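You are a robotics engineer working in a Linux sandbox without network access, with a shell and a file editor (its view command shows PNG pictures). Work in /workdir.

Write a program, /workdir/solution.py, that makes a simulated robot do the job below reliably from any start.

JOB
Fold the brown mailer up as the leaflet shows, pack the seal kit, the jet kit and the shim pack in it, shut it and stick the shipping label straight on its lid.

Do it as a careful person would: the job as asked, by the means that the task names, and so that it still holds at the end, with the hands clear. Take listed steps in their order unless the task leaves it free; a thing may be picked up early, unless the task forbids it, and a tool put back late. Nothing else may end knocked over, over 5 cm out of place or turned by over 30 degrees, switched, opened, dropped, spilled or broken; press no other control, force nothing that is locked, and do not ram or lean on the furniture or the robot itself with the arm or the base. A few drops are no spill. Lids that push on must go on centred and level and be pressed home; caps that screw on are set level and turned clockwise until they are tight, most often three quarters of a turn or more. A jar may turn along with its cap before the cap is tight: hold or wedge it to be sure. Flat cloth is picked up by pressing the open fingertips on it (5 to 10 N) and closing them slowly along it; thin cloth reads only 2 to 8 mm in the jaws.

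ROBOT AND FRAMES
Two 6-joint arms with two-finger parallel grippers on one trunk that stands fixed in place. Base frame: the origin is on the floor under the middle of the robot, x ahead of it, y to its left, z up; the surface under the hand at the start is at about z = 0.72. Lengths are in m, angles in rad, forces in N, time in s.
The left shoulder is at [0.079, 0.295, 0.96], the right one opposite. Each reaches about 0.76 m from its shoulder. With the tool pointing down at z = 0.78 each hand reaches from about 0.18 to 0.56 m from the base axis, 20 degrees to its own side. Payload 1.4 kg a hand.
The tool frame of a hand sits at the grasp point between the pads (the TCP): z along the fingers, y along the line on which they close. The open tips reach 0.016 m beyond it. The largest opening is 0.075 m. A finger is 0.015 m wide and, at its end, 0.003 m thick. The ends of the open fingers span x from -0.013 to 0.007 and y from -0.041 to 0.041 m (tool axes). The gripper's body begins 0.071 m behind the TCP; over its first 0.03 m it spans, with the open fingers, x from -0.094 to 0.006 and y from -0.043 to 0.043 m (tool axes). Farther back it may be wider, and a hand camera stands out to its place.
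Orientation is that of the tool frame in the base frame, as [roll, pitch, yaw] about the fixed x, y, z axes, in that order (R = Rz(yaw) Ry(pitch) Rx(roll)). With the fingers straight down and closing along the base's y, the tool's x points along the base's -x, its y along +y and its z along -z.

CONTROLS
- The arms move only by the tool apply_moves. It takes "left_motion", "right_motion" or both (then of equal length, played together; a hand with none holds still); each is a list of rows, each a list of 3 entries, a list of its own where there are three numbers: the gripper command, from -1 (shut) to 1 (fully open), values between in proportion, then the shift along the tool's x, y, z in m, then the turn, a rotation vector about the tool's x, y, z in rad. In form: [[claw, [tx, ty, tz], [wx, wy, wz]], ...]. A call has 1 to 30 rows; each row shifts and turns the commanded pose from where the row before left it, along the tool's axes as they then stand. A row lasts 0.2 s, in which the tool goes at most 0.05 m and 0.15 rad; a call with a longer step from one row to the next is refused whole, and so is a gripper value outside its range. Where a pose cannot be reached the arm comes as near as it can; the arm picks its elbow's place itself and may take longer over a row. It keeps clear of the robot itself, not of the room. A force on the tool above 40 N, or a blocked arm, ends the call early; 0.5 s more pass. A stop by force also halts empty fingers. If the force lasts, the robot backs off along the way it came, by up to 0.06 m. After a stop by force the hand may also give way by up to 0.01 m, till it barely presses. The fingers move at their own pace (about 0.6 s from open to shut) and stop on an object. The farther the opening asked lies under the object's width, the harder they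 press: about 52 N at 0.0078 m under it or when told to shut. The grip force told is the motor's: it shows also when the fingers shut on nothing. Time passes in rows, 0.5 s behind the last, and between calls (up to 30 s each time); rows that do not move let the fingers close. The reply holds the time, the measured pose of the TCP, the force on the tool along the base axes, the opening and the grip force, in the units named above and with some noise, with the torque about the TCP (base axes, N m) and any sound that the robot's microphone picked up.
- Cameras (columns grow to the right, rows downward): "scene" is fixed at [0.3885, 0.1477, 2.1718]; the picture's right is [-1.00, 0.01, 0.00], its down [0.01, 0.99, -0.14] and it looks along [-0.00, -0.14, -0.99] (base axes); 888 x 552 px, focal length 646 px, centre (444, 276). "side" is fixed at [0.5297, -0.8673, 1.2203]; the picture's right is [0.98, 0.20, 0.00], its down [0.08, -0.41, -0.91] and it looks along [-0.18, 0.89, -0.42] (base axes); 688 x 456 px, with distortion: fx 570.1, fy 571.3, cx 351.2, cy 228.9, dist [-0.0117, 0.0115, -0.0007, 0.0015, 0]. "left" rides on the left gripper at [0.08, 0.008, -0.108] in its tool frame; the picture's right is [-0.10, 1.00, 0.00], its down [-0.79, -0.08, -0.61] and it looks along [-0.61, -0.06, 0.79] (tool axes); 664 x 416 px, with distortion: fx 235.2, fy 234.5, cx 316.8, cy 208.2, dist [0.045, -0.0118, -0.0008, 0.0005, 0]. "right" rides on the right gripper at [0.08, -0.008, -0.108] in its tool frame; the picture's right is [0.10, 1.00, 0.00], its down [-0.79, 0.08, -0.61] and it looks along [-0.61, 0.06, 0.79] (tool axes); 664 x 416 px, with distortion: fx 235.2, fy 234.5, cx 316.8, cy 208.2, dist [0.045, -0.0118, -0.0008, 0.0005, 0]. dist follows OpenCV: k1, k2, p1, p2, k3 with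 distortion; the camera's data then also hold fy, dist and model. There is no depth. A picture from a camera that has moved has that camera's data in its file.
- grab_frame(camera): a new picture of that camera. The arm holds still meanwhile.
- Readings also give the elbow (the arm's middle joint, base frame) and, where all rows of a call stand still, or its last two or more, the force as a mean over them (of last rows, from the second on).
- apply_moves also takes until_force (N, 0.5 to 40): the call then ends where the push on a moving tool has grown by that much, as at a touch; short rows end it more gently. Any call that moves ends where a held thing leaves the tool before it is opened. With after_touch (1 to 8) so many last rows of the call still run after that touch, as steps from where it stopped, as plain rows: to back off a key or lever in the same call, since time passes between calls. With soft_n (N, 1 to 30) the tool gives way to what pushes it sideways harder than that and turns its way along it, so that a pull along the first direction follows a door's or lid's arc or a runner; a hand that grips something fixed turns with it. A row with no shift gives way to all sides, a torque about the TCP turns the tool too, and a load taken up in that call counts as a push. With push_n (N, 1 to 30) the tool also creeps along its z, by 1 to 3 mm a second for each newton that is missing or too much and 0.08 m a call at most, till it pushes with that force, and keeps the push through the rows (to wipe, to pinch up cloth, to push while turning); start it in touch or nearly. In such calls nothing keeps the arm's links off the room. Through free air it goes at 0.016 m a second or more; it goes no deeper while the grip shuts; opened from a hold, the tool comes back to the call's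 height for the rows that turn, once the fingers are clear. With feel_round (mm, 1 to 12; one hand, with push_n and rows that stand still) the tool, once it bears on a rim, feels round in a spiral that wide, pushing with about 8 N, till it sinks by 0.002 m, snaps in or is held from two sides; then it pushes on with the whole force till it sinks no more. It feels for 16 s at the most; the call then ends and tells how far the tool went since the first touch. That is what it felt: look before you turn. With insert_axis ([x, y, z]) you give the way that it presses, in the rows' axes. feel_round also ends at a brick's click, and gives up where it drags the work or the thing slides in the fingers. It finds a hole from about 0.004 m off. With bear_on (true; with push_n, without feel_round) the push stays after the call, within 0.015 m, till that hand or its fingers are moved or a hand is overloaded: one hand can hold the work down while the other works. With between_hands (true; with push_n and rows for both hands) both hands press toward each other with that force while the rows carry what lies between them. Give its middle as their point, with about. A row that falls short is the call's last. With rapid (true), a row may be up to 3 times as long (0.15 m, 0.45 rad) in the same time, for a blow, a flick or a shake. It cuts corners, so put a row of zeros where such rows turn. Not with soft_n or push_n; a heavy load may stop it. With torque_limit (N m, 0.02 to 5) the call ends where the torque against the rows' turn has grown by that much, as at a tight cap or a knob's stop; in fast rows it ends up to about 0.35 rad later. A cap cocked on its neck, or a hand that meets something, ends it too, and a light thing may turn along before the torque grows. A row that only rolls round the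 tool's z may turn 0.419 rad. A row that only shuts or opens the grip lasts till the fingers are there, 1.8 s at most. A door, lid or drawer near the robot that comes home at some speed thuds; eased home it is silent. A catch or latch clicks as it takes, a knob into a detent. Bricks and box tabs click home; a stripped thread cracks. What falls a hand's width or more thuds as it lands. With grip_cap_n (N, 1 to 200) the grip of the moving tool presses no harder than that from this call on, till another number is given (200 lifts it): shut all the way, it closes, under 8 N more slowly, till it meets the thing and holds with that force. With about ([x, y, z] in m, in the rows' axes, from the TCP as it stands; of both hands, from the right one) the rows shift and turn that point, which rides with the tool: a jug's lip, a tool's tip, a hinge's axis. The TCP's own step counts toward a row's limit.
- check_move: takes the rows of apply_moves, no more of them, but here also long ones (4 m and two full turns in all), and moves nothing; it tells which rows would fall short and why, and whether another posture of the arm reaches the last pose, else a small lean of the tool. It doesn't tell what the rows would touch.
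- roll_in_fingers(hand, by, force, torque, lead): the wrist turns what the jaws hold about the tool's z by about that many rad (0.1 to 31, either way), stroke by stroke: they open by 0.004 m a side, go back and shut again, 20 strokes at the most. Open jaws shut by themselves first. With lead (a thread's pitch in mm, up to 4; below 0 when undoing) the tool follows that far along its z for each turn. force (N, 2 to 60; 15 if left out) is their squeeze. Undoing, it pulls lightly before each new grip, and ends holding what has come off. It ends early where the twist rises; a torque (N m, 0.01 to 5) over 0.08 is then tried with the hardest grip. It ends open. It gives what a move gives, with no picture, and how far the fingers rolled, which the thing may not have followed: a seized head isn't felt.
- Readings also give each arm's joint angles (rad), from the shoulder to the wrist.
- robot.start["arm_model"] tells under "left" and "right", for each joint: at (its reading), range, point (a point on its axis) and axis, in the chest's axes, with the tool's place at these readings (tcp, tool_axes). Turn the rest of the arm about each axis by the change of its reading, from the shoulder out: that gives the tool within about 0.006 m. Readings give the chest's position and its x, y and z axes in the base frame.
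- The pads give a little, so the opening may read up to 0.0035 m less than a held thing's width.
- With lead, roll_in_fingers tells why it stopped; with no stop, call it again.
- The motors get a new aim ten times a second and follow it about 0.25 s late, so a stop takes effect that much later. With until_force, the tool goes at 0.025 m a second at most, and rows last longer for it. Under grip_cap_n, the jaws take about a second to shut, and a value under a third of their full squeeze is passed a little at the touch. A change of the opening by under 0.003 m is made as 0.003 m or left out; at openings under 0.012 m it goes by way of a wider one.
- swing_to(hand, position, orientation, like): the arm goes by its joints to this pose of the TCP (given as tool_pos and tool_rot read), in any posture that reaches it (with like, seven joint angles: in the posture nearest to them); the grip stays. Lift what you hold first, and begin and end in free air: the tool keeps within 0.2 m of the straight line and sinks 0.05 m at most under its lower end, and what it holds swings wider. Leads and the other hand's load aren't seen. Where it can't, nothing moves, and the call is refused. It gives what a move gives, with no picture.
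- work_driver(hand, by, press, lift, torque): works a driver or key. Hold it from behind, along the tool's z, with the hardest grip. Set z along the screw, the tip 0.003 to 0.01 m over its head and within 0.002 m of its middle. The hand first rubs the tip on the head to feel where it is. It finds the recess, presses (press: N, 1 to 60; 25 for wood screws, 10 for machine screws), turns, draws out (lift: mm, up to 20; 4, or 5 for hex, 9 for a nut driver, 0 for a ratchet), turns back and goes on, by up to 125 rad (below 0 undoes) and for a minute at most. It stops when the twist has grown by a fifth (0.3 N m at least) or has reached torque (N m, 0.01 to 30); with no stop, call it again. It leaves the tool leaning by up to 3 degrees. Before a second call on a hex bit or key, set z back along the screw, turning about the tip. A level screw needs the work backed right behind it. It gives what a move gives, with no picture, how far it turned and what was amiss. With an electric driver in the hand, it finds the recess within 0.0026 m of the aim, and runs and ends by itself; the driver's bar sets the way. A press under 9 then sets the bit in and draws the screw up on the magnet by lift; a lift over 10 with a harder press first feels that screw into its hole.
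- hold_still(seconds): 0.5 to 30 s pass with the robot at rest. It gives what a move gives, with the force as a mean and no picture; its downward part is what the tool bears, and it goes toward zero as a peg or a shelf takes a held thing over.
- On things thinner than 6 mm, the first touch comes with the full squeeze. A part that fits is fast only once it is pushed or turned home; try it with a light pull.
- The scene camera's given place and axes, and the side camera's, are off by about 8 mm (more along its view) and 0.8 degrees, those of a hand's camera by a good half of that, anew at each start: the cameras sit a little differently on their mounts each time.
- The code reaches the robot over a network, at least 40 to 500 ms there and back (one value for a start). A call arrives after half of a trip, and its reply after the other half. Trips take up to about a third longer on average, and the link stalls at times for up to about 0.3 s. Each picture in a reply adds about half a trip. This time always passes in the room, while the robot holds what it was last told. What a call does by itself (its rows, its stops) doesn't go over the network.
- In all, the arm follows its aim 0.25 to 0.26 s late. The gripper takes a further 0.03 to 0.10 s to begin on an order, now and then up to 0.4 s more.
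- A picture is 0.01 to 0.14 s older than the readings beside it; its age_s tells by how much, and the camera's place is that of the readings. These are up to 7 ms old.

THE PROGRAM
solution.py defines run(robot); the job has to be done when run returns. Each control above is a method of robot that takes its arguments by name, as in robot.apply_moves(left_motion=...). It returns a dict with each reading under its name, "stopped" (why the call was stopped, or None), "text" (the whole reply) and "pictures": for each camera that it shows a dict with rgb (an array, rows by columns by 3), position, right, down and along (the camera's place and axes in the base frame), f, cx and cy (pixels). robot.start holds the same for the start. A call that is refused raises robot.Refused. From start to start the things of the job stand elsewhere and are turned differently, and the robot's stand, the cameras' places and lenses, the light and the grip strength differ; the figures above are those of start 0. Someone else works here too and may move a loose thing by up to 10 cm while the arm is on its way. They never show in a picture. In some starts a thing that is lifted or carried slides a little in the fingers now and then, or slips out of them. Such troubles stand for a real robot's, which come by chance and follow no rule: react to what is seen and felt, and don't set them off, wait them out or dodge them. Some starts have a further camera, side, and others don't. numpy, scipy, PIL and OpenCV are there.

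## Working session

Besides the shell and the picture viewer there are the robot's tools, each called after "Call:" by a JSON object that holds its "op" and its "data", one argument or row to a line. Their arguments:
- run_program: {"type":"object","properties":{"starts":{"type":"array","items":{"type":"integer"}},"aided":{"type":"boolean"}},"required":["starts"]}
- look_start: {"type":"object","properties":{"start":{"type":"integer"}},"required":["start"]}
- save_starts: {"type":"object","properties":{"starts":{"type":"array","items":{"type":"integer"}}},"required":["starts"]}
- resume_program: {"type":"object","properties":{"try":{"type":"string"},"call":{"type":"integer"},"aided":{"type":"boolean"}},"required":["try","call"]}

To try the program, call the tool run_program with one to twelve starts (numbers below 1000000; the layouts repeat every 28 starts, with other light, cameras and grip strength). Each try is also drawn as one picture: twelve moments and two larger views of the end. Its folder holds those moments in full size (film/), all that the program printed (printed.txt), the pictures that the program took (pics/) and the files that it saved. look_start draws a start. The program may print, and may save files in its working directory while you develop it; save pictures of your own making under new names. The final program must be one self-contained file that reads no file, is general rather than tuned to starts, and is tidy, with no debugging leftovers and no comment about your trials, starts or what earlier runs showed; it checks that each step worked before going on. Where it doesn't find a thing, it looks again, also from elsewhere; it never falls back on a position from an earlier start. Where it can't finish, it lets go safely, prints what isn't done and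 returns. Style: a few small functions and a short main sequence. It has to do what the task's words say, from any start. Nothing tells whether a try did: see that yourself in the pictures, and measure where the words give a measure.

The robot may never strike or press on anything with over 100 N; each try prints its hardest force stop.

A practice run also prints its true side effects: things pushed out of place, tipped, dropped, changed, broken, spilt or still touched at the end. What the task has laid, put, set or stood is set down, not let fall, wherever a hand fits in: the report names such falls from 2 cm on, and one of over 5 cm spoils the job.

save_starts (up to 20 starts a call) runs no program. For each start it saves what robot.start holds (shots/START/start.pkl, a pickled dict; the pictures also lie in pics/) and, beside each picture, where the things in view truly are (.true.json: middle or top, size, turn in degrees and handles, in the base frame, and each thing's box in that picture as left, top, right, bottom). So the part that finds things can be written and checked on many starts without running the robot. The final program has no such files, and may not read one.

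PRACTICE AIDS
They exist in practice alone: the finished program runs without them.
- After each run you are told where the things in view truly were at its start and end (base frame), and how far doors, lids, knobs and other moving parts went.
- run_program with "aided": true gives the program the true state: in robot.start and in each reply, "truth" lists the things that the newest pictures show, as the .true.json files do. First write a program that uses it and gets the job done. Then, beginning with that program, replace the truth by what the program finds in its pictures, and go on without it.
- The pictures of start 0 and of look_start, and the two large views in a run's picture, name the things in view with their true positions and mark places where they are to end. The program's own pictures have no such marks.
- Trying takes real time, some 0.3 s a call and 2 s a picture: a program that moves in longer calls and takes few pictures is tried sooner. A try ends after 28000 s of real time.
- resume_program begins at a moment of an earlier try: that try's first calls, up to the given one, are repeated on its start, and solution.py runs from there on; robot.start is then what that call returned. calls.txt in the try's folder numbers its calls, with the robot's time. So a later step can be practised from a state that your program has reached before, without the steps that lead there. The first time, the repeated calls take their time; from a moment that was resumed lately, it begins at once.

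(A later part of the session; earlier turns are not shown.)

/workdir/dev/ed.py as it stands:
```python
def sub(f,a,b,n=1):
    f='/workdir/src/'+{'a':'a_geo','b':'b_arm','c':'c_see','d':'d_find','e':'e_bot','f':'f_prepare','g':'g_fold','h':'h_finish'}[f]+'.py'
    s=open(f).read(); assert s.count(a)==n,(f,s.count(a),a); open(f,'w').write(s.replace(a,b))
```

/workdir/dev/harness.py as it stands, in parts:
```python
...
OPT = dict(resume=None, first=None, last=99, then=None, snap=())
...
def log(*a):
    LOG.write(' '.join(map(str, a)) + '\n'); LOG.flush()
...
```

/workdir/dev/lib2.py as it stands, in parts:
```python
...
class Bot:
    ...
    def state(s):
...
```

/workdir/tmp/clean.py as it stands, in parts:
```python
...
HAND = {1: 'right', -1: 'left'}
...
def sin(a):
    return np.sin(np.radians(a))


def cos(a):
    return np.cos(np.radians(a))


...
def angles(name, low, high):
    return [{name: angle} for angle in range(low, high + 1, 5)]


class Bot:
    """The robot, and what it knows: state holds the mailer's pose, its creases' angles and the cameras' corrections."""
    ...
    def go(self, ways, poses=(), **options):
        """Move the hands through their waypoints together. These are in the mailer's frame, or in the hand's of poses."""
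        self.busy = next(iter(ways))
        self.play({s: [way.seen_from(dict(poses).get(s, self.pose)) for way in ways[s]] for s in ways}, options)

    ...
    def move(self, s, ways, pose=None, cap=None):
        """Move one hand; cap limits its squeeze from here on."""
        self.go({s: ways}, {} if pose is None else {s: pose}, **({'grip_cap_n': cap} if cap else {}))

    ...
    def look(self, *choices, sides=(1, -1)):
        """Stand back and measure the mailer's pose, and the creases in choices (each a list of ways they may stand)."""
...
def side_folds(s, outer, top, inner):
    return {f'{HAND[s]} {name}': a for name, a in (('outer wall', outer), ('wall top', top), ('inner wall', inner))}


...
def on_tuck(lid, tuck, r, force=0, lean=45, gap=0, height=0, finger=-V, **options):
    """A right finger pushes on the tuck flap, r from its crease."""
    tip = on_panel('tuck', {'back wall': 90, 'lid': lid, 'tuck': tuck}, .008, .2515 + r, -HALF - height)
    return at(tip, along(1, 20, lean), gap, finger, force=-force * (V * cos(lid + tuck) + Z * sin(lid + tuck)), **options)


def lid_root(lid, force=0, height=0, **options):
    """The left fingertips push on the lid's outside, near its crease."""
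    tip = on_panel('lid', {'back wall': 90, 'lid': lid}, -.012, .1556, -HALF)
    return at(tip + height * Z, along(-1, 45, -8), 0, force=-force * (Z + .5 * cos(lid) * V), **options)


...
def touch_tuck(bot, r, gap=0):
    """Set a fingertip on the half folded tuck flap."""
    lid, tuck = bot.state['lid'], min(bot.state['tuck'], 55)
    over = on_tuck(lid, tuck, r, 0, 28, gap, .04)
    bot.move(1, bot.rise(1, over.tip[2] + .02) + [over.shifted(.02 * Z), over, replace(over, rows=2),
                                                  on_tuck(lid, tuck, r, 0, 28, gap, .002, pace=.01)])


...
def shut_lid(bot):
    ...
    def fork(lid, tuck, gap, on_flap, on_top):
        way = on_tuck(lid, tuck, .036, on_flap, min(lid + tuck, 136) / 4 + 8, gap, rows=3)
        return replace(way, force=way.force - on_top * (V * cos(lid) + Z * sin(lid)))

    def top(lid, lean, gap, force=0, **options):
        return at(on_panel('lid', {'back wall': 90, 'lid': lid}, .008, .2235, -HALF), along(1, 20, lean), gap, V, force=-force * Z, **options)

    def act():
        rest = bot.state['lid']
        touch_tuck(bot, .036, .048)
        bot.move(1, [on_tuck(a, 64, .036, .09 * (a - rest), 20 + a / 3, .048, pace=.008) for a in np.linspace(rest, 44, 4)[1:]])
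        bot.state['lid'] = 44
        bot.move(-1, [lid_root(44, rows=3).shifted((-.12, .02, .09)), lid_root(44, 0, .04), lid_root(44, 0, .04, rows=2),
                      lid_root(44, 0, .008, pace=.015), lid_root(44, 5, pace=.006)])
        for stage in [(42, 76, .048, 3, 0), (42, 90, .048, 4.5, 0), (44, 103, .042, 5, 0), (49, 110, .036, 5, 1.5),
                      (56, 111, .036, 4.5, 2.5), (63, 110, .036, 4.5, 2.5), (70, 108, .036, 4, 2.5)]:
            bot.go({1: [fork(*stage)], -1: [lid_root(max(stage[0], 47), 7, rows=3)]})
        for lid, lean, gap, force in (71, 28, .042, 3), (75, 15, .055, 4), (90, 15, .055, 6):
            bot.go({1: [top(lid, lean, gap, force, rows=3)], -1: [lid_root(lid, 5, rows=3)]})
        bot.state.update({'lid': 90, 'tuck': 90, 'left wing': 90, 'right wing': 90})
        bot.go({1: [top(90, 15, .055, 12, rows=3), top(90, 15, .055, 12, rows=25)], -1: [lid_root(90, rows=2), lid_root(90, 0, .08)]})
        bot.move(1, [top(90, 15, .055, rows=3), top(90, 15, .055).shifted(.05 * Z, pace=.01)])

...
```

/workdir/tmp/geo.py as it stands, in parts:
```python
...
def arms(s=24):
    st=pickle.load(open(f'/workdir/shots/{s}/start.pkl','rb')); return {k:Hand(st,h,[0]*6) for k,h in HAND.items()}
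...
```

```bash
cd /workdir; cat dev/harness.py; cat dev/lg dev/sm; ls runs/112* ; cat runs/112*/printed.txt | cut -c1-220 | head -70
```

```text
# ================================================================ development harness
import pickle, traceback, time, copy, glob, os, sys
T0 = time.time()
OPT = dict(resume=None, first=None, last=99, then=None, snap=())
LOG = None
SHORT = {'front wall': 'F', 'back wall': 'B', 'lid': 'LID', 'tuck': 'TK'}
def ab(n): return SHORT.get(n, ''.join(w[0] for w in n.split()))
def log(*a):
    LOG.write(' '.join(map(str, a)) + '\n'); LOG.flush()
def mm(x, k=1000): return ','.join(f'{a * k:.0f}' for a in x)
def where():
    fs = [f for f in traceback.extract_stack() if f.filename.endswith('solution.py') and f.lineno < NLINES and f.name not in ('go', 'play', 'travel', 'move', 'run', 'until', '<lambda>', '<listcomp>', '<genexpr>', 'view', 'stand_back')]
    return '/'.join(f.name for f in fs[-2:]) + f':{fs[-1].lineno}' if fs else '-'
class Spy:
    def __init__(s, robot):
        s.r = robot; s.n = 0; s.start = robot.start; s.Refused = robot.Refused; s.T = {}; s.shown = {}; s.npic = 0; s.t = 0; s.last = 0, 0; s.take(robot.start)
    def take(s, r):
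        s.t = r.get('time_s', s.t)
        for t in r.get('truth', []):
            n = t['name'].replace('brown mailer ', '').replace('lid wing', 'wing').replace('lid tuck', 'tuck').replace('tuck flap', 'tuck')
            s.T[n] = dict(t, n=s.n)
    def __getattr__(s, k):
        def f(**a):
            s.n += 1
            try: r = getattr(s.r, k)(**a)
            except s.Refused as e:
                log(s.n, 'REFUSED', k, e); raise
            s.take(r)
            if k == 'grab_frame':
                s.npic += 1
                p = r['pictures'][a['camera']]; p['seq'] = s.npic
            if k == 'check_move' and 'short' in r['text']: log(s.n, 'check', where(), r['text'][:150].replace('\n', ' '))
            if k == 'apply_moves':
                s.last = s.n, r['time_s']
                extra = ' '.join(l for l in r['text'].split('\n') if l and not l.startswith(('left_', 'right_', 'time_s', 'chest', 'left joints', 'right joints', 'truth', 'stops so far', 'stopped in')))[:200]
                if extra or r['stopped']: log(s.n, '!!', where(), (r['stopped'] or '')[:90], extra)
            return r
        return f
    def changes(s, bot):
        o = []
        for n, t in s.T.items():
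            if n == 'brown mailer':
                d = rz(-bot.state['yaw']) @ (np.array(t['centre']) - [*bot.pose[:2], TABLE])
                o.insert(0, f"M{mm(d)}/{wrap(t['yaw'] - bot.state['yaw']):.0f}" + (f"/T{t['tilt']}" if t['tilt'] else ''))
            elif 'now' in t and abs(t['now'] - s.shown.get(n, 0)) > 1.4:
                o.append(f"{ab(n)}={t['now']:.0f}"); s.shown[n] = t['now']
        return ' '.join(o)
def fresh(bot, k):
    t = bot.robot.T[k]; return f"{ab(k)}{t['now']:.1f}" + '?' * (t['n'] < bot.robot.n - len(OPT.get('cams', [])))
_go, _track, _View, _look, _survey = Bot.go, track, View.__init__, Bot.look, survey
def go(bot, ways, poses=(), **options):
    try: _go(bot, ways, poses, **options)
    except Upset as e:
        log(bot.robot.n, 'UPSET', where(), str(e)[:40], bot.robot.changes(bot)); raise
    o = []; origin, axes = frame(bot.pose)
    for s in ways:
        a = bot.arms[s]; p = a.tip(a.read(bot.reply))[0]
        o.append(f"{a.name[0].upper()} {mm(axes.T @ (p - origin))} e{mm(axes.T @ (p - a.tip(a.q)[0]))} F{mm(axes.T @ bot.reply[a.name + '_force'], 1)} w{bot.width(s) * 1000:.0f}" + (' r' + mm(axes.T @ turn_vector(a.tip(a.read(bot.reply))[1] @ a.tip(a.q)[1].T), 57.3) if OPT.get('rot') else ''))
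    wh = where()
    if any(k in wh for k in OPT['snap']):
        for c in OPT.get('cams', ['side']):
            try: bot.robot.grab_frame(camera=c); o.append(f'pic{bot.robot.npic}')
            except Exception: pass
    if ('latch' in wh or OPT.get('tab')) and bot.robot.T:
        s = OPT.get('tab') or next(iter(ways)); a, b, c = (bot.robot.T[f'{HAND[s]} {k}']['now'] for k in ('outer wall', 'wall top', 'inner wall'))
        o.append(f"TAB {103.5 + 70.8 * cos(a) + 6.7 * cos(a + b) + 72.5 * cos(a + b + c):.2f},{1.35 + 70.8 * sin(a) + 6.7 * sin(a + b) + 72.5 * sin(a + b + c):.2f} o{a:.1f} t{b:.1f} {fresh(bot, 'back wall')} {fresh(bot, 'front wall')} gap {bot.arms[s].gap * 1000:.1f}>{bot.width(s) * 1000:.1f} g{bot.reply[HAND[s] + '_gripper_force']:.0f}")
    if 'label' in wh and 'shipping label' in bot.robot.T:
        t = bot.robot.T['shipping label']; o.append(f"LAB {mm(axes.T @ (np.array(t['centre']) - origin))} y{wrap(t['yaw'] - bot.state['yaw'], 180):.1f} T{t['tilt']} z{mm(np.array(t['foot_top_z']) - TABLE)}")
    log(bot.robot.n, f'{bot.robot.t:.0f}s', wh, *o, bot.robot.changes(bot))
Bot.go = go
def view_init(v, picture, name, arm=None, q=None):
    _View(v, picture, name, arm, q); v.meta = ({k: x for k, x in picture.items() if k != 'rgb'}, name, q)
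View.__init__ = view_init
LOOKS = []
def track(views, state, choices, span):
    t = time.process_time(); new = _track(views, state, choices, span); spy = BOT.robot
    LOOKS.append(dict(views=[v.meta for v in views], state=dict(state), choices=choices, span=span, new=new, truth=copy.deepcopy(spy.T), n=spy.n, where=where()))
    pickle.dump(LOOKS, open('looks.pkl', 'wb'))
    if new is None: log('   LOOK failed'); return new
    o = [f"{ab(k)} {state[k]:.0f}>{new[k]:.0f}" + (f"({spy.T[k]['now']:.0f}{'?' * (spy.T[k]['n'] < spy.n - 3)})" if k in spy.T else '') for k in dict.fromkeys(k for c in choices for k in c[0])]
    t_ = spy.T.get('brown mailer'); e = ''
    if t_: e = f"err {mm(pose_of(new)[:2] - t_['centre'][:2])}/{wrap(new['yaw'] - t_['yaw']):.1f}"
    log(f"   LOOK#{len(LOOKS) - 1} pic{spy.npic} {mm(pose_of(new)[:2])}/{new['yaw']:.1f} moved {mm((pose_of(new) - pose_of(state))[:2])}/{new['yaw'] - state['yaw']:.1f} {e}", *o, f'cpu {time.process_time() - t:.1f}')
    return new
def look(bot, *a, **k):
    _look(bot, *a, **k); checkpoint(bot, 'c'); log('   ck', bot.robot.last[0])
Bot.look = look
TRUE = {'board': 'parts order board', 'label': 'shipping label'}
def survey(bot, *names):
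    v = _survey(bot, *names); o = []
    for n in names:
        p, t = bot.things[n], bot.robot.T.get(TRUE.get(n, n))
        o.append(f"{n} {mm(p[:2])}/{p[2]:.0f}" + (f" err {mm(p[:2] - t['centre'][:2])}/{wrap(p[2] - t['yaw'], 90):.0f} z{t['centre'][2] - TABLE:.3f} T{t['tilt']}" if t else ''))
    log(f'   SURVEY pic{bot.robot.npic}', *o); return v
for _n in ('find_board', 'find_kit', 'find_label'):
    def _f(*a, _g=globals()[_n], _n=_n, **k):
        r = _g(*a, **k)
        if a[0].arm or _n == 'find_label': log('   ', _n, a[0].name, f'pic{BOT.robot.npic}', None if r is None else f'{mm(r[:2])}/{r[2]:.0f}')
        return r
    globals()[_n] = _f
_Upset = Upset.__init__
def upset_init(e, *a):
    _Upset(e, *a)
    if LOG and 'reach' not in str(a) and 'row' not in str(a): log('   raise', *a, where())
Upset.__init__ = upset_init
STEP = [0]
def checkpoint(bot, name):
    d = {k: v for k, v in vars(bot).items() if k not in ('robot', 'arms', 'reply', 'last')}
    pickle.dump((d, {s: vars(a) for s, a in bot.arms.items()}, {k: v for k, v in bot.reply.items() if k != 'pictures'}, bot.robot.last[0], STEP[0], bot.robot.T), open(f'ck_{name}_{bot.robot.last[1]}.pkl', 'wb'))
def run(robot):
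    global LOG, BOT
    LOG = open('log.txt', 'w'); spy = Spy(robot); first = 0
    for t, o in OPT.get('cases', {}).items():
        if abs(t - robot.start['time_s']) < .3: OPT.update(o)
    if OPT['resume']:
        cks = [pickle.load(open(f, 'rb')) for f in sorted(glob.glob(f"/workdir/runs/*/ck_*_{robot.start['time_s']}.pkl"))]
        d, arms, reply, spy.n, first, spy.T = pickle.load(open('/workdir/runs/' + OPT['ck'], 'rb')) if OPT.get('ck') else [c for c in cks if np.allclose(c[2]['left_joint angles'], robot.start['left_joint angles'], atol=.003)][-1]
        spy.last = spy.n, robot.start['time_s']
        bot = Bot.__new__(Bot); vars(bot).update(d, robot=spy, reply=reply, arms={s: Arm.__new__(Arm) for s in arms})
        for s in arms: vars(bot.arms[s]).update(arms[s])
        vars(bot).setdefault('last', {}); vars(bot).setdefault('clicks', 0); vars(bot).setdefault('busy', 1); vars(bot).setdefault('doubted', {}); vars(bot).setdefault('latched', set())
        if OPT.get('call'): spy.n = OPT['call']; spy.T = {}; bot.reply = robot.start; bot.stay()
    else:
        bot = Bot(spy)
    BOT = bot; first = first if OPT['first'] is None else OPT['first']
    try:
        if OPT['then']: OPT['then'](bot)
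        for i, (name, step) in list(enumerate(STEPS))[first:OPT['last'] + 1]:
            STEP[0] = i; log(f'==== {i} {name} call {spy.last[0]} sim {spy.t:.0f} real {time.time() - T0:.0f}')
            if i: checkpoint(bot, f's{i}')
            step(bot)
            if i == 0: log('   CAL', *[f"{n} {np.round(corrections(bot.state, n) * ([1000] * 3 + [1] * 9 + [1000] * 3), 1).tolist()}" for n in ('scene', 'right', 'left')], f'line {bot.line:.3f} front {table_front(bot):.3f}')
        STEP[0] += 1; checkpoint(bot, f's{STEP[0]}'); log(f'==== END call {spy.n} sim {spy.t:.0f} real {time.time() - T0:.0f}')
        print('done', spy.n, round(spy.t))
    except (GiveUp, Upset, robot.Refused) as e:
        log('==== FAILED', STEP[0], repr(e)); print('FAILED step', STEP[0], str(e)[:100], spy.n, round(spy.t))
        if not OPT.get('stay'): bot.back_off()
    except Exception:
        log(traceback.format_exc()); print(traceback.format_exc()[-400:])
    log('TRUTH', *[f"{ab(n)}={t['now']:.0f}" for n, t in spy.T.items() if 'now' in t])
#!/bin/bash
# full log of steps: dev/lg RUN_START first [last]
sed -n "/==== $2 /,/==== $((${3:-$2}+1)) /p" /workdir/runs/$1/log.txt | grep -vE "/look:| look:|^   ck|back_off|stops so far" | sed 's/ cpu.*//; s/ [a-z_]*\/\([a-z_]*:\)/ \1/' | cut -c1-190
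#!/bin/bash
# summary of a run's log: dev/sm RUN_START [first step]
sed -n "/==== ${2:-0} /,\$p" /workdir/runs/$1*/log.txt | grep -E "====|LOOK|SURVEY|!!|UPSET|raise|find_|check|REFUSED|Error|TRUTH" | grep -v "None | stops" | sed 's/ cpu.*//' | cut -c1-${3:-170}
calls.txt
ck_c_840.9.pkl
ck_c_875.6.pkl
ck_s15_840.9.pkl
film
film.png
log.txt
looks.pkl
pics
printed.txt
solution.py
FAILED step 15 the lid does not stay shut 417 876
```

```bash
cd /workdir; cat runs/112/log.txt | cut -c1-200 | head -50; cat src/b_arm.py
```

```text
# ---------------------------------------------------------------- arms

@dataclass
class Way:
    """A waypoint of the fingertips, and the force with which the tool is to push there."""
    tip: np.ndarray
    R: np.ndarray
    gap: float
    force: np.ndarray
    contact: np.ndarray     # where that force acts: from the fingertips, in the tool's axes
    rows: int               # the least number of rows on the way there
    pace: float             # the longest step of a row
    give: float             # how far the tool may be turned from R where the arm cannot do better

    def seen_from(self, pose):
        origin, axes = frame(pose)
        return replace(self, tip=origin + axes @ self.tip, R=axes @ self.R, force=axes @ self.force)

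    def shifted(self, shift, **changes):
        return replace(self, tip=self.tip + shift, **changes)


def at(tip, R, gap=OPEN, finger=None, force=(0, 0, 0), rows=1, pace=.035, grip=None, palm=0, give=8):
    """A waypoint. With finger (a direction), tip places the finger on that side; grip overrides the gap told."""
    y = 0 if finger is None else np.sign(R[:, 1] @ finger) * gap / 2
    return Way(np.array(tip, float) - R[:, 1] * y, R, gap if grip is None else grip, np.array(force, float),
               np.array([0, y, -palm]), rows, pace, give)


class Arm:
    """Kinematics of one arm, and what it was last told."""

    def __init__(self, start, name):
        model, chest = start['arm_model'][name], np.array(start['chest position'])
        self.name = name
        self.zero = np.array(model['at'])[JOINTS]
        self.range = np.array(model['range'])[JOINTS] + [.03, -.03]
        self.range[2, 0] = .42              # the elbow is never stretched quite straight
        self.points = np.array(model['point'])[JOINTS] + chest
        self.axes = np.array(model['axis'])[JOINTS]
        self.axes /= np.linalg.norm(self.axes, axis=1)[:, None]
        self.tcp = np.array(model['tcp']) + chest
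        self.tool = Rotation.from_matrix(np.array(model['tool_axes']).T).as_matrix()
        self.offset = np.zeros(6)           # true joint angles less their readings, without the sag
        self.shift = np.zeros(3)            # true place of the shoulder less the model's
        self.gap = OPEN
        self.reset(start)

    def reset(self, reply):
        """Take the readings for the command."""
        self.q = self.told = self.read(reply)
        self.force, self.contact = np.zeros(3), np.zeros(3)

    def read(self, reply):
        return np.array(reply[self.name + '_joint angles'])[JOINTS]

    def chain(self, q):
        """The TCP, the tool's axes, and a point and the axis of each joint."""
        R, t, points, axes = np.eye(3), np.zeros(3), [], []
        for point, axis, angle in zip(self.points, self.axes, q - self.zero):
            points.append(R @ point + t)
            axes.append(R @ axis)
            T = turn(axis * angle)
            t, R = t + R @ (point - T @ point), R @ T
        return R @ self.tcp + t, R @ self.tool, np.array(points), np.array(axes)

    def sag(self, q):
        p, R, points, axes = self.chain(q)
        middles = np.vstack([(points[1:4] + points[2:5]) / 2, points[5], p + R @ [-.03, 0, -.09]])
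        levers = np.einsum('jki,ji->jk', middles - points[:, None], np.cross(-Z, axes))
        return SAG * (np.triu(levers, -1) @ WEIGHTS)

    def tip(self, q):
        """Where the point between the fingertips truly is at these readings, and the tool's axes."""
        p, R = self.chain(q + self.offset + self.sag(q))[:2]
        return p + self.shift + R[:, 2] * TIP, R

    def solve(self, tip, R, q, give):
        """The readings near q that put the fingertips there, turned no more than give from R; None if there are none."""
        def step(J):
            return np.linalg.solve(J.T @ J + 3e-5 * np.eye(6), J.T @ np.r_[miss, .04 * twist])

        for i in range(40):
            if i % 4 == 0:
                bend = self.offset + self.sag(q)
            p, R0, points, axes = self.chain(q + bend)
            p = p + R0[:, 2] * TIP
            miss, twist = tip - self.shift - p, turn_vector(R @ R0.T)
            J = np.vstack([np.cross(axes, p - points).T, .04 * axes.T])
            change = step(J)
            change = step(J * (np.where(change > 0, self.range[:, 1] - q, q - self.range[:, 0]) > 1e-6))
            if np.abs(change).max() < 3e-4:
                break
            q = np.clip(q + change * min(1, .3 / np.abs(change).max()), *self.range.T)
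        return q if np.linalg.norm(miss) < give / 2500 and np.linalg.norm(twist) < np.radians(give) else None

    def loaded(self, q, force, contact):
        """The command that makes the soft joints, standing at q, push with this force at that point of the tool."""
        p, R, points, axes = self.chain(q + self.offset)
        return q + np.cross(axes, p + R @ (contact + TIP * Z) - points) @ force / STIFFNESS

    def plan(self, ways):
        """Rows of (posture, command, gap, force, contact, number of the waypoint) that lead through these waypoints."""
        q, told, force, contact, plan = self.q, self.told, self.force, self.contact, []
        tip, R = self.tip(q)
        for number, way in enumerate(ways):
            twist = turn_vector(R.T @ way.R)
            n = int(np.ceil(max(way.rows, np.linalg.norm(way.tip - tip) / way.pace, np.linalg.norm(twist) / .13,
                                np.linalg.norm((way.force - force) * [1, 1, .4]) / 4)))
            for share in np.arange(1, n + 1) / n:
                q = self.solve(tip + (way.tip - tip) * share, R @ turn(twist * share), q, way.give if share == 1 else FREE)
                if q is None:
                    raise Upset(f'the {self.name} hand cannot reach')
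                load = force + (way.force - force) * share, contact + (way.contact - contact) * share
                command = self.loaded(q, *load)
                shift, spin = self.step(told, command)
                m = int(max(np.linalg.norm(shift) / .046, np.linalg.norm(spin) / .14)) + 1
                plan += [(q, told + (command - told) * j / m, way.gap, *load, number) for j in range(1, m + 1)]
                told = command
            tip, R, force, contact = way.tip, way.R, way.force, way.contact
        return plan

    def step(self, q0, q1):
        (p0, R0), (p1, R1) = self.chain(q0)[:2], self.chain(q1)[:2]
        return R0.T @ (p1 - p0), turn_vector(R0.T @ R1)

    def rows(self, plan):
        """The plan as rows for apply_moves; from here on the arm counts as told so."""
        rows = []
        for row in plan:
            shift, spin = self.step(self.told, row[1])
            self.q, self.told, self.gap, self.force, self.contact, _ = row
            rows.append([float(2 * self.gap / OPEN - 1), shift.tolist(), spin.tolist()])
        return rows

cat: runs/112/log.txt: No such file or directory
```

```bash
cd /workdir; ls -d runs/10[0-9]* runs/11*; for r in runs/10[3-9]*_start* runs/111*; do if grep -q "shut the lid" $r/log.txt 2>/dev/null; then echo == $r; sed -n '/shut the lid/,/====.*label/p' $r/log.txt | grep -E "act:" | head -13 | sed -E 's/.*act:[0-9]+//; s/R [^ ]+ e[^ ]+ F[^ ]+ w[0-9]+//; s/L [^ ]+ e[^ ]+ F[^ ]+ w[0-9]+//; s/ M[^ ]+//' | grep -oE "^|LID=[0-9]+|TK=[0-9]+" | tr '\n' ' '; echo; fi; done | cut -c1-220
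```

```text
runs/100_start23
runs/101_start23
runs/102_start23
runs/103_start23
runs/104_start23
runs/105_start22
runs/106_start52
runs/106_start53
runs/106_start54
runs/106_start55
runs/106_start57
runs/106_start59
runs/106_start62
runs/106_start64
runs/106_start65
runs/106_start67
runs/106_start68
runs/106_start70
runs/107_start57
runs/108_start56
runs/108_start58
runs/108_start60
runs/108_start61
runs/108_start63
runs/108_start66
runs/108_start69
runs/108_start71
runs/108_start72
runs/108_start73
runs/108_start74
runs/108_start75
runs/109_start54
runs/109_start60
runs/109_start72
runs/109_start75
runs/110_start100
runs/110_start104
runs/110_start105
runs/110_start106
runs/110_start107
runs/110_start108
runs/110_start109
runs/110_start110
runs/110_start111
runs/110_start112
runs/110_start113
runs/110_start121
runs/111_start104
runs/111_start107
runs/111_start112
runs/112_start112
== runs/106_start52
LID=42 TK=71 TK=69 LID=47 TK=71 TK=88 TK=106 LID=49 TK=114 LID=57 TK=116 LID=64 TK=114 LID=73 TK=111 LID=78 TK=99 LID=80 LID=92 TK=88 
== runs/106_start53
LID=42 TK=72 LID=45 TK=74 TK=88 TK=103 TK=114 LID=54 LID=62 LID=72 TK=110 LID=77 TK=100 LID=79 LID=91 TK=88 
== runs/106_start54
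LID=43 TK=68 TK=66 LID=47 TK=68 TK=84 TK=100 LID=49 TK=109 LID=59 LID=67 TK=108 LID=75 TK=103 TK=100 LID=80 TK=98 LID=91 TK=88 
== runs/106_start55
LID=46 TK=68 TK=65 LID=49 TK=70 TK=86 TK=105 TK=115 LID=56 LID=63 LID=72 LID=76 TK=100 LID=81 TK=97 LID=92 TK=88 
== runs/106_start57
LID=44 TK=66 TK=64 LID=48 TK=67 TK=84 TK=101 TK=110 LID=56 LID=65 LID=73 TK=106 TK=101 LID=80 TK=98 LID=92 TK=88 
== runs/106_start59
LID=44 TK=68 LID=46 TK=71 TK=86 TK=101 TK=111 LID=56 LID=63 LID=73 TK=106 LID=76 TK=100 LID=80 TK=98 LID=91 TK=88 
== runs/106_start62
LID=45 TK=67 LID=48 TK=72 TK=87 TK=105 TK=114 LID=56 TK=116 LID=63 LID=72 LID=76 TK=100 LID=82 TK=97 LID=91 TK=88 
== runs/106_start65
LID=44 TK=67 LID=49 TK=69 TK=86 TK=104 TK=114 LID=57 LID=63 TK=115 LID=72 TK=113 LID=78 TK=100 LID=81 TK=97 LID=91 TK=88 
== runs/106_start67
LID=44 TK=70 TK=68 LID=48 TK=72 TK=88 TK=106 TK=117 LID=57 LID=63 LID=71 LID=76 TK=100 LID=81 TK=97 LID=91 TK=88 
== runs/106_start68
LID=42 TK=73 TK=70 LID=47 TK=72 TK=88 TK=106 TK=113 LID=54 TK=115 LID=62 LID=71 TK=112 LID=77 TK=100 LID=82 TK=97 LID=91 TK=88 
== runs/106_start70
LID=44 TK=72 TK=70 LID=49 TK=88 TK=106 TK=114 LID=57 LID=65 LID=74 TK=110 LID=77 TK=100 LID=84 TK=96 LID=92 TK=88 
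== runs/108_start56
LID=44 TK=71 TK=69 LID=48 TK=72 TK=86 TK=103 LID=50 TK=112 LID=61 TK=110 LID=69 TK=108 LID=75 TK=103 LID=77 TK=100 LID=84 TK=96 LID=91 TK=88 
== runs/108_start58
LID=44 TK=71 TK=70 LID=47 TK=73 TK=88 TK=106 TK=114 LID=57 TK=116 LID=63 LID=72 TK=114 LID=76 TK=101 LID=81 TK=98 LID=91 TK=88 
== runs/108_start60
LID=44 TK=66 LID=46 TK=64 LID=50 TK=67 TK=83 TK=101 LID=52 TK=107 LID=59 LID=68 TK=106 LID=75 TK=103 TK=100 LID=80 TK=98 LID=92 TK=88 
== runs/108_start61
LID=42 TK=73 LID=46 TK=88 TK=104 LID=47 TK=112 LID=56 LID=66 TK=109 LID=75 TK=104 TK=100 LID=81 TK=97 LID=92 TK=88 
== runs/108_start63
LID=46 TK=59 LID=49 TK=61 TK=78 TK=97 TK=110 LID=55 LID=63 LID=73 TK=108 LID=77 TK=100 LID=81 TK=98 LID=91 TK=88 
== runs/108_start66
LID=45 TK=64 TK=62 LID=50 TK=64 TK=80 TK=98 TK=108 LID=59 LID=68 TK=106 LID=75 TK=103 LID=76 TK=100 LID=81 TK=97 LID=91 TK=88 
== runs/108_start69
LID=45 TK=68 LID=48 TK=70 TK=86 TK=104 LID=46 TK=116 LID=55 LID=61 TK=119 LID=69 LID=76 TK=101 LID=81 TK=98 LID=91 TK=88 
== runs/108_start71
LID=45 TK=64 TK=60 LID=49 TK=65 TK=81 TK=99 TK=110 LID=57 TK=112 LID=64 LID=74 TK=107 TK=101 LID=81 TK=97 LID=91 TK=88 
== runs/108_start73
LID=45 TK=66 TK=64 LID=50 TK=83 TK=100 TK=109 LID=60 LID=66 LID=75 TK=105 LID=76 TK=100 LID=80 TK=98 LID=91 TK=88 
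== runs/108_start74
LID=44 TK=70 TK=68 LID=48 TK=71 TK=88 TK=106 TK=116 LID=56 LID=63 LID=73 TK=112 LID=78 TK=100 LID=82 TK=96 LID=92 TK=88 
== runs/108_start75
LID=43 TK=71 LID=46 TK=73 TK=88 TK=106 TK=117 LID=53 TK=119 LID=60 LID=68 LID=76 TK=101 LID=80 TK=98 LID=91 TK=88 
== runs/111_start104
LID=42 TK=71 LID=43 TK=68 LID=45 TK=72 TK=86 TK=104 TK=112 LID=53 TK=114 LID=62 LID=71 TK=110 LID=75 TK=101 LID=78 TK=99 LID=91 TK=88 
== runs/111_start107
LID=45 TK=66 TK=65 LID=49 TK=69 TK=85 TK=102 TK=113 LID=58 LID=64 LID=73 TK=111 LID=76 TK=100 LID=82 TK=97 LID=91 TK=88 
== runs/111_start112
LID=46 TK=70 TK=67 LID=50 TK=84 TK=104 TK=113 LID=58 LID=65 LID=74 TK=111 LID=76 TK=100 LID=81 TK=98 LID=91 TK=88 
```

```bash
cd /workdir; cat runs/112_start112/log.txt | cut -c1-200 | head -50; ls runs/112_start112 runs/112_start112/film; ls runs/112_start112/pics | head -30; cat runs/112_start112/printed.txt | head
```

```text
395 841s look:729 R 220,8,172 e0,2,2 F1,1,1 w50 L -219,-7,171 e1,-1,1 F-0,-2,-0 w50 M9,13,1/-0 lw=91 rw=93 lwt=93 rwt=94 low=90 row=90 lfe=90 liw=86 riw=86 lbe=90 rbe=90
   LOOK#0 pic3 418,3/-91.6 moved -1,1/-0.0 err -14,10/0.4 LID 20>24 TK 53>47 cpu 1.0
   ck 395
T lw91.3 rw92.8 lwt93.3 rwt93.7 low89.6 row89.6 lfe89.6 liw86.1 riw85.7 lbe89.6? rbe89.6
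==== 15 shut the lid call 395 sim 841 real 2509
399 846s act/touch_tuck:1538 R 7,2,208 e-1,1,1 F-4,5,2 w50 M9,14,1/-0 TK=48 LID=25 F=90 B=91
400 848s shut_lid/act:1565 R 8,-35,162 e-0,1,0 F2,-1,1 w50 M9,14,1/-0 TK=60 LID=48 rfe=90
401 852s shut_lid/act:1567 L -12,45,91 e-0,-1,1 F0,1,6 w0 M9,14,1/-0 TK=56
402 854s shut_lid/act:1571 R 10,-37,154 e2,-6,-6 F-0,-1,1 w47 L -12,47,86 e-0,2,-3 F0,5,6 w0 M9,14,1/-0 LID=54
403 855s shut_lid/act:1571 R 10,-36,147 e2,-8,-6 F1,-5,6 w47 L -12,47,86 e-0,2,-3 F2,3,6 w0 M9,14,1/-0 TK=74
404 856s shut_lid/act:1571 R 12,-34,136 e4,-8,-7 F-3,-4,3 w42 L -13,48,86 e-1,3,-3 F1,4,5 w0 M10,17,1/1 TK=86 LID=58
405 857s shut_lid/act:1571 R 15,-37,118 e7,-8,-11 F0,-4,5 w36 L -14,49,85 e-2,4,-4 F1,4,6 w0 M12,23,1/4 TK=78 LID=67
406 858s shut_lid/act:1571 R 15,-42,105 e7,-9,-12 F0,-2,2 w36 L -15,47,82 e-3,4,-4 F1,3,4 w0 M12,25,1/4 TK=68 LID=74
407 860s shut_lid/act:1571 R 17,-44,92 e9,-7,-11 F0,-3,1 w36 L -15,46,79 e-3,5,-5 F2,5,6 w0 M12,25,1/4 TK=62 LID=81
408 861s shut_lid/act:1571 R 15,-43,83 e7,-4,-6 F1,-3,4 w36 L -15,45,77 e-3,5,-4 F1,4,5 w0 M12,25,1/4 LID=85
409 862s shut_lid/act:1573 R 19,-54,78 e11,-12,-16 F1,-0,-2 w42 L -15,46,78 e-3,6,-3 F-0,1,4 w0 M12,25,1/4 TK=46
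410 863s shut_lid/act:1573 R 17,-65,78 e9,-13,-12 F-1,0,0 w55 L -15,46,78 e-3,7,-2 F1,0,5 w0 M12,25,1/4
411 864s shut_lid/act:1573 R 17,-65,73 e9,-9,6 F1,-1,13 w55 L -14,47,76 e-2,8,2 F-1,-2,5 w0 M12,25,1/4 TK=31 LID=88 F=91
412 871s shut_lid/act:1575 R 18,-66,71 e10,-10,4 F2,-4,19 w55 L -13,40,149 e-1,2,-5 F-0,-1,-1 w0 M12,25,1/4 TK=28
413 873s shut_lid/act:1576 R 10,-55,114 e2,1,-3 F1,-0,-3 w55 M9,30,1/4 TK=40 LID=68
414 876s shut_lid/look:729 R 220,8,169 e0,2,-1 F-0,-2,-0 w50 L -218,-5,168 e2,1,-2 F-0,2,-0 w49 M9,30,1/4
   LOOK#1 pic6 434,2/-87.7 moved 16,-1/3.9 err -14,9/0.3 LID 90>58(68?) TK 90>37(40?) cpu 1.2
   ck 414
==== FAILED 15 GiveUp('the lid does not stay shut')
418 880s back_off:703 R 257,-26,224 e-1,-0,-3 F1,2,-0 w75 M9,13,1/-0 LID=55
419 881s back_off:705 R 257,-26,224 e-1,0,-4 F0,-1,-1 w75 M9,13,1/-0
420 884s back_off:703 L -260,-5,225 e1,0,-2 F2,-3,-1 w74 M9,13,1/-0
421 885s back_off:705 L -260,-5,225 e1,0,-2 F1,-1,0 w74 M9,13,1/-0
TRUTH lw=91 rw=93 lwt=93 rwt=94 low=90 row=90 lfe=90 liw=86 riw=86 lbe=90 rbe=90 TK=40 LID=55 F=91 B=91 rfe=90
runs/112_start112:
calls.txt
ck_c_840.9.pkl
ck_c_875.6.pkl
ck_s15_840.9.pkl
film
film.png
log.txt
looks.pkl
pics
printed.txt
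solution.py

runs/112_start112/film:
00_0s.png
01_41s.png
02_68s.png
03_109s.png
04_162s.png
05_209s.png
06_295s.png
07_368s.png
08_517s.png
09_719s.png
10_800s.png
11_885s.png
447_scene.json
447_scene.png
448_right.json
448_right.png
449_left.json
449_left.png
466_scene.json
466_scene.png
467_right.json
467_right.png
468_left.json
468_left.png
FAILED step 15 the lid does not stay shut 417 876
```

```bash
cd /workdir; dev/lg 111_start112 14 16 | cut -c1-170 | head -48; echo; dev/lg 108_start63 16 16 | cut -c1-150 | head -12
```

```text
==== 14 crease the tuck flap call 397 sim 847 real 2442
401 853s take_tuck:1457 R 13,49,235 e1,-1,-0 F3,-4,7 w2 M8,14,1/-1
402 857s act:1516 R 12,11,201 e0,1,2 F-2,1,5 w2 M6,18,1/-1 LID=5 TK=75
403 859s act:1518 R 11,-1,167 e3,-0,-4 F1,-1,4 w31 M6,18,1/-1 LID=9 TK=101
404 860s act:1519 R 6,-24,242 e-2,1,-4 F-1,0,-2 w30 M6,18,1/-1 LID=2 TK=50
   LOOK#31 pic120 416,3/-92.4 moved 5,2/-0.2 err -13,9/0.6 TK 53>48(50?) LID 4>3(2?)
==== 15 crease the lid call 405 sim 864 real 2489
409 869s touch_tuck:1528 R 8,46,207 e0,5,1 F-3,4,1 w0 M8,13,1/-1
410 872s act:1536 R 10,-36,155 e2,2,2 F-0,-1,3 w0 M8,13,1/-1 LID=48
411 874s act:1537 R 9,12,225 e1,-1,-5 F3,-2,-2 w0 M8,13,1/-1 LID=23
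   LOOK#32 pic123 416,4/-92.2 moved -0,1/0.1 err -13,10/0.8 LID 20>25(23?) TK 53>53(50?)
==== 16 shut the lid call 412 sim 877 real 2522
416 882s touch_tuck:1528 R 8,1,206 e0,2,3 F-0,0,2 w49 M9,14,1/-1
417 884s act:1555 R 8,-35,159 e0,1,-2 F3,-1,1 w49 M9,14,1/-1 LID=46 TK=70
418 888s act:1557 L -16,46,92 e-4,-0,2 F-1,-3,4 w0 M9,14,1/-1 TK=67
419 889s act:1561 R 10,-37,154 e2,-5,-6 F-1,-1,2 w50 L -15,49,86 e-3,3,-3 F1,4,5 w0 M9,14,1/-1 LID=50
420 890s act:1561 R 9,-33,149 e1,-6,-4 F1,-4,4 w50 L -15,48,86 e-3,3,-4 F-0,3,4 w0 M9,14,1/-1 TK=84
421 891s act:1561 R 10,-29,141 e2,-3,-1 F-0,-6,5 w42 L -15,49,86 e-3,3,-4 F-0,4,5 w0 M9,14,1/-1 TK=104
422 892s act:1561 R 10,-31,128 e2,-2,-2 F1,-3,5 w36 L -15,49,85 e-3,4,-3 F1,3,5 w0 M9,14,1/-1 TK=113
423 894s act:1561 R 10,-36,114 e3,-2,-3 F-1,-3,3 w36 L -16,49,83 e-4,6,-4 F-1,0,7 w0 M9,14,1/-1 LID=58
424 895s act:1561 R 10,-38,103 e2,-1,0 F-1,-2,3 w36 L -15,50,80 e-3,9,-4 F0,4,6 w0 M9,14,1/-1 LID=65
425 896s act:1561 R 10,-40,89 e2,-1,-0 F-0,-4,3 w36 L -15,48,79 e-3,8,-3 F1,3,6 w0 M9,14,1/-1 LID=74 TK=111
426 898s act:1563 R 12,-44,87 e4,-1,-6 F-0,0,0 w42 L -14,46,81 e-2,5,-1 F0,2,4 w0 M9,13,1/-1 LID=76 TK=100
427 899s act:1563 R 14,-57,84 e6,-4,-6 F4,-4,2 w55 L -14,45,80 e-2,5,-0 F1,1,4 w0 M9,12,1/-1 LID=81 TK=98
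428 900s act:1563 R 18,-63,66 e10,-7,-0 F2,-3,10 w55 L -15,45,76 e-3,6,2 F-0,-2,6 w0 M9,12,1/-1 LID=91 TK=88
429 906s act:1565 R 19,-63,65 e11,-7,-1 F2,-3,15 w55 L -14,39,148 e-2,1,-6 F0,1,-1 w0 M9,12,1/-1
430 908s act:1566 R 11,-56,112 e3,0,-4 F-0,-0,-1 w55 M8,13,1/-1
   LOOK#33 pic126 414,5/-92.8 moved -1,1/-0.6 err -14,10/0.2 LID 90>87(92?) TK 90>95(88?)
==== 17 stick the label on call 431 sim 911 real 2624

==== 16 shut the lid call 396 sim 883 real 2317
400 888s touch_tuck:1515 R 7,-1,206 e-1,1,1 F-3,3,0 w48 M2,5,1/-1 LID=25
401 890s act:1542 R 8,-34,163 e-0,2,1 F-2,1,2 w48 M2,5,1/-1 LID=46 TK=59
402 894s act:1544 L -14,48,89 e-2,1,-1 F-1,-2,3 w0 M2,4,1/-1
403 895s act:1548 R 10,-35,156 e2,-4,-3 F-1,-1,3 w48 L -14,49,84 e-2,4,-5 F-0,6,5 w0 M2,4,1/-1 LID=49 TK=61
404 896s act:1548 R 10,-32,150 e2,-5,-4 F-1,-4,3 w48 L -15,50,84 e-3,4,-5 F1,5,5 w0 M2,4,1/-1 TK=78
405 898s act:1548 R 10,-28,144 e2,-2,1 F-2,-4,4 w42 L -15,50,84 e-3,4,-5 F1,4,4 w0 M2,4,1/-1 TK=97
406 899s act:1548 R 10,-29,130 e2,0,1 F-0,-4,0 w36 L -15,51,84 e-3,6,-4 F0,4,4 w0 M2,5,1/-1 TK=110
407 900s act:1548 R 9,-33,118 e1,0,2 F-0,-4,3 w36 L -14,50,82 e-2,7,-4 F0,5,6 w0 M2,5,1/-1 LID=55
408 901s act:1548 R 10,-36,104 e2,1,1 F-0,-3,3 w36 L -15,51,80 e-3,9,-4 F-0,4,6 w0 M2,5,1/-1 LID=63
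409 902s act:1548 R 10,-40,88 e2,-0,-1 F-1,-3,4 w36 L -16,50,79 e-4,10,-3 F1,3,6 w0 M2,5,1/-1 LID=73 TK=108
410 904s act:1550 R 14,-47,85 e6,-4,-8 F-0,-1,-0 w42 L -15,46,80 e-3,6,-1 F1,7,4 w0 M2,5,1/-1 LID=77 TK=100
```

```bash
cd /workdir; cp -r src tmp/src_112; cat > /tmp/x.py <<'EOF'
from ed import sub
sub('h', '''    def fork(lid, tuck, gap, on_flap, on_top):
        way = on_tuck(lid, tuck, .036, on_flap, min(lid + tuck, 136) / 4 + 8, gap, rows=3)
        return replace(way, force=way.force - on_top * (V * cos(lid) + Z * sin(lid)))
''', '''    def fork(lid, tuck, r, gap, on_flap, on_top):
        way = on_tuck(lid, tuck, r, on_flap, min(lid + tuck, 136) / 4 + 8, gap, rows=3)
        return replace(way, force=way.force - on_top * (V * cos(lid) + Z * sin(lid)))
''')
sub('h', '''        touch_tuck(bot, .036, .048)
        bot.move(1, [on_tuck(a, 64, .036, .09 * (a - rest), 20 + a / 3, .048, pace=.008) for a in np.linspace(rest, 44, 4)[1:]])
''', '''        touch_tuck(bot, .044, .052)
        bot.move(1, [on_tuck(a, 66, .044, .08 * (a - rest), 20 + a / 3, .052, pace=.008) for a in np.linspace(rest, 43, 4)[1:]])
''')
sub('h', '''lid_root(44, 5, pace=.006)])
        for stage in [(42, 76, .048, 3, 0), (42, 90, .048, 4.5, 0), (44, 103, .042, 5, 0), (49, 110, .036, 5, 1.5),
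                      (56, 111, .036, 4.5, 2.5), (63, 110, .036, 4.5, 2.5), (70, 108, .036, 4, 2.5)]:
            bot.go({1: [fork(*stage)], -1: [lid_root(max(stage[0], 47), 7, rows=3)]})
''', '''lid_root(44, 2, pace=.006)])
        for *stage, held in [(42, 78, .044, .052, 2.3, 0, 3), (42, 92, .044, .052, 3.6, 0, 5), (44, 105, .044, .05, 4.3, 0, 7),
                             (49, 112, .042, .042, 4.6, 1.5, 7), (56, 112, .04, .04, 4.4, 2.5, 7), (63, 111, .038, .038, 4.4, 2.5, 7),
                             (70, 108, .036, .036, 4, 2.5, 7)]:
            bot.go({1: [fork(*stage)], -1: [lid_root(max(stage[0], 47), held, rows=3)]})
''')
EOF
cd dev; PYTHONPATH=. python /tmp/x.py; cd ..
cat > tmp/opt.py <<'EOF'
SHIFT = (0, 0)
def caseA(bot):
    bot.state.update({'x': .395, 'y': -.003, 'yaw': -90}); bot.latched = {1}
    stages = [(90, 85, 95), (0, 0, 20), (15, 5, 30), (35, 20, 45), (50, 40, 60), (70, 55, 80)]
    bot.look(*[[side_folds(s, *folds) for folds in stages] for s in HAND], angles('back wall', 30, 95))
def caseB(bot):
    bot.state.update({'x': .419, 'y': .002, 'yaw': -91.6, 'lid': 20, 'tuck': 53})
    bot.look(angles('lid', 0, 50), angles('tuck', 30, 70))
    bot.state['x'] += SHIFT[0]
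    for s in HAND: bot.arms[s].shift = bot.arms[s].shift + SHIFT[1] * Z * s
    _u = Bot.until
    Bot.until = lambda b, d, a, c, w, tries=3: _u(b, d, a, c, w, 1)
OPT.update(resume=True, stay=True, cases={
    841.1: dict(ck='111_start104/ck_s11_673.8.pkl', call=343, then=caseA, first=9, last=10),
    838.0: dict(ck='111_start112/ck_s16_877.0.pkl', call=392, then=caseB, first=15, last=15),
    946.9: dict(first=16, last=16),
    337.8: dict(first=6, last=7)})
EOF
dev/build "$(cat tmp/opt.py)"
cat > dev/lid <<'EOF'
#!/bin/bash
# lid log: dev/lid RUN
sed -n '/shut the lid/,/label\|TRUTH/p' /workdir/runs/$1*/log.txt | grep -E "act:|touch|LOOK|UPSET|!!|FAILED" | sed -E 's/^[0-9]+ [0-9]+s [a-z_\/]*:[0-9]+ //; s/ F-?[0-9]+,-?[0-9]+,-?[0-9]+//g; s/ w[0-9]+//g; s/ cpu.*//' | cut -c1-120 | head -${2:-12}
sed -n '/shut the lid/,/label\|TRUTH/p' /workdir/runs/$1*/log.txt | grep -E "LOOK|FAILED" | cut -c1-120
EOF
chmod +x dev/lid
```

```text
(no output)
```

Call:
{"op": "resume_program", "data": {
  "try": "runs/110_start112",
  "call": 392,
  "aided": true
}}

```text
start 112: the program ran to its end; ended at 876 s after 25 calls; force stops 0; side effects: post board was pushed out of place; picture: runs/113_start112/film.png
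truly, at the start (base frame, m): brown mailer middle [0.291, -0.089, 0.721], turned -71.0 degrees; seal kit middle [0.451, 0.237, 0.74], turned 26.0 degrees; brown mailer inside top [0.295, -0.088, 0.723], turned -71.0 degrees; jet kit middle [0.381, 0.382, 0.74], turned 26.0 degrees; shim pack middle [0.416, 0.31, 0.74], turned 26.0 degrees; shipping label middle [0.422, -0.358, 0.795], turned -113.0 degrees; brown mailer back wall middle [0.384, -0.058, 0.721], turned to -0.0 degrees (shut 90.0, open 0.0); brown mailer front wall middle [0.2, -0.12, 0.721], turned to 0.0 degrees (shut 90.0, open 0.0); brown mailer right outer wall middle [0.336, -0.221, 0.721], turned to 0.0 degrees (shut 90.0, open 0.0); brown mailer right back ear middle [0.423, -0.179, 0.721], turned to 0.0 degrees (shut 90.0, open 0.0); brown mailer left outer wall middle [0.247, 0.043, 0.721], turned to 0.0 degrees (shut 90.0, open 0.0); brown mailer left back ear middle [0.341, 0.063, 0.721], turned to 0.0 degrees (shut 90.0, open 0.0); brown mailer right front ear middle [0.242, -0.241, 0.721], turned to -0.0 degrees (shut 90.0, open 0.0); brown mailer right wall top middle [0.349, -0.257, 0.721], turned to 0.0 degrees (shut 90.0, open 0.0); brown mailer lid middle [0.474, -0.027, 0.721], turned to -0.0 degrees (shut 90.0, open 0.0); brown mailer left front ear middle [0.16, 0.001, 0.721], turned to -0.0 degrees (shut 90.0, open 0.0)
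truly, at the end (base frame, m): brown mailer middle [0.421, -0.007, 0.721], turned -93.0 degrees; jet kit middle [0.42, 0.05, 0.731], turned -3.0 degrees; shipping label middle [0.422, -0.358, 0.795], turned -113.0 degrees; brown mailer right wall top middle [0.416, -0.107, 0.792], turned to 93.7 degrees (shut 90.0, open 0.0); brown mailer left wall top middle [0.425, 0.093, 0.792], turned to 93.3 degrees (shut 90.0, open 0.0); brown mailer right lid wing middle [0.412, -0.097, 0.778], turned to 92.7 degrees (shut 90.0, open 0.0); brown mailer left lid wing middle [0.421, 0.085, 0.778], turned to 91.2 degrees (shut 90.0, open 0.0); brown mailer right outer wall middle [0.416, -0.11, 0.757], turned to 89.6 degrees (shut 90.0, open 0.0); brown mailer left outer wall middle [0.426, 0.096, 0.757], turned to 89.6 degrees (shut 90.0, open 0.0); brown mailer left inner wall middle [0.425, 0.089, 0.757], turned to 86.1 degrees (shut 90.0, open 0.0); brown mailer left front ear middle [0.392, 0.095, 0.756], turned to 89.6 degrees (shut 90.0, open 0.0); label feeder middle [0.457, -0.373, 0.757], turned -113.0 degrees; brown mailer lid middle [0.422, -0.007, 0.804], turned to 77.9 degrees (shut 90.0, open 0.0); parts order board middle [0.466, 0.407, 0.734], turned -21.0 degrees; brown mailer tuck flap middle [0.363, -0.004, 0.783], turned to 99.9 degrees (shut 90.0, open 0.0); brown mailer back wall middle [0.481, -0.01, 0.757], turned to 91.1 degrees (shut 90.0, open 0.0)
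truly, parts that move: brown mailer back wall turns from 90 (shut) to 0 (open) degrees: -0 at the start, -0 to 91.1 on the way, 91.1 at the end; brown mailer front wall turns from 90 (shut) to 0 (open) degrees: 0 at the start, 0 to 90 on the way, 90 at the end; brown mailer right outer wall turns from 90 (shut) to 0 (open) degrees: 0 at the start, 0 to 89.6 on the way, 89.6 at the end; brown mailer right back ear turns from 90 (shut) to 0 (open) degrees: 0 at the start, 0 to 0 on the way, 0 at the end; brown mailer left outer wall turns from 90 (shut) to 0 (open) degrees: 0 at the start, 0 to 89.6 on the way, 89.6 at the end; brown mailer left back ear turns from 90 (shut) to 0 (open) degrees: 0 at the start, 0 to 0 on the way, 0 at the end; brown mailer right front ear turns from 90 (shut) to 0 (open) degrees: -0 at the start, -0 to 89.6 on the way, 89.6 at the end; brown mailer right wall top turns from 90 (shut) to 0 (open) degrees: 0 at the start, 0 to 93.7 on the way, 93.7 at the end
FAILED step 15 the lid does not stay shut 417 876
```

```bash
cd /workdir; dev/lid 113 14
```

```text
R 7,-5,211 e-1,0,1 M9,14,1/-0 TK=48 LID=24 F=90
R 8,-38,162 e-0,2,1 M9,14,1/-0 TK=64 LID=46
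L -10,48,92 e2,1,2 M9,14,1/-0 B=91
R 8,-39,155 e0,-3,-1 L -10,49,91 e2,4,2 M9,14,1/-0 TK=70 LID=48
R 9,-36,146 e1,-5,-2 L -10,49,88 e2,3,-1 M9,14,1/-0 TK=85
R 9,-32,134 e1,-5,-3 L -11,48,86 e1,2,-3 M9,14,1/-0 TK=102 LID=53
R 10,-31,122 e2,-4,-3 L -11,48,87 e1,3,-2 M9,14,1/-0 TK=112
R 10,-35,109 e2,-3,-4 L -12,48,84 e-0,5,-3 M9,14,1/-0 TK=114 LID=59
R 10,-37,101 e2,-1,-0 L -14,48,81 e-2,7,-3 M9,14,1/-0 LID=66
R 10,-40,88 e2,-0,-1 L -14,48,79 e-2,7,-2 M9,14,1/-0 TK=111 LID=75
R 9,-45,87 e1,-2,-6 L -14,46,80 e-2,6,-2 M10,12,1/-0 TK=100 F=88
R 15,-51,84 e7,2,-6 L -14,41,78 e-2,1,-1 M10,3,1/-1 LID=77
R 14,-51,83 e6,5,16 L -14,41,78 e-2,3,4 M10,3,1/-1 F=90
R 14,-52,82 e6,4,15 L -13,40,149 e-1,1,-5 M10,3,2/-1
   LOOK#1 pic6 406,2/-92.2 moved -12,-1/-0.6 err -15,9/0.8 LID 90>76(78) TK 90>97(100) cpu 1.1
==== FAILED 15 GiveUp('the lid does not stay shut')
```

```bash
cd /workdir; cat > /tmp/x.py <<'EOF'
from ed import sub
sub('h', '''(56, 112, .04, .04, 4.4, 2.5, 7), (63, 111, .038, .038, 4.4, 2.5, 7),
                             (70, 108, .036, .036, 4, 2.5, 7)]:''', '''(55, 112, .04, .04, 4.4, 2, 7), (61, 111, .038, .038, 4.4, 2, 7),
                             (67, 110, .035, .036, 4.2, 2, 7)]:''')
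sub('h', '''(71, 28, .042, 3), (75, 15, .055, 4), (90, 15, .055, 6):''', '''(69, 28, .04, 1.5), (71, 15, .058, 2), (90, 15, .058, 6):''')
sub('h', '''top(90, 15, .055, 12, rows=3), top(90, 15, .055, 12, rows=25)]''', '''top(90, 15, .058, 12, rows=3), top(90, 15, .058, 12, rows=25)]''')
sub('h', '''[top(90, 15, .055, rows=3), top(90, 15, .055).shifted''', '''[top(90, 15, .058, rows=3), top(90, 15, .058).shifted''')
EOF
cd dev; PYTHONPATH=. python /tmp/x.py; cd ..; dev/build "$(cat tmp/opt.py)"
```

```text
(no output)
```

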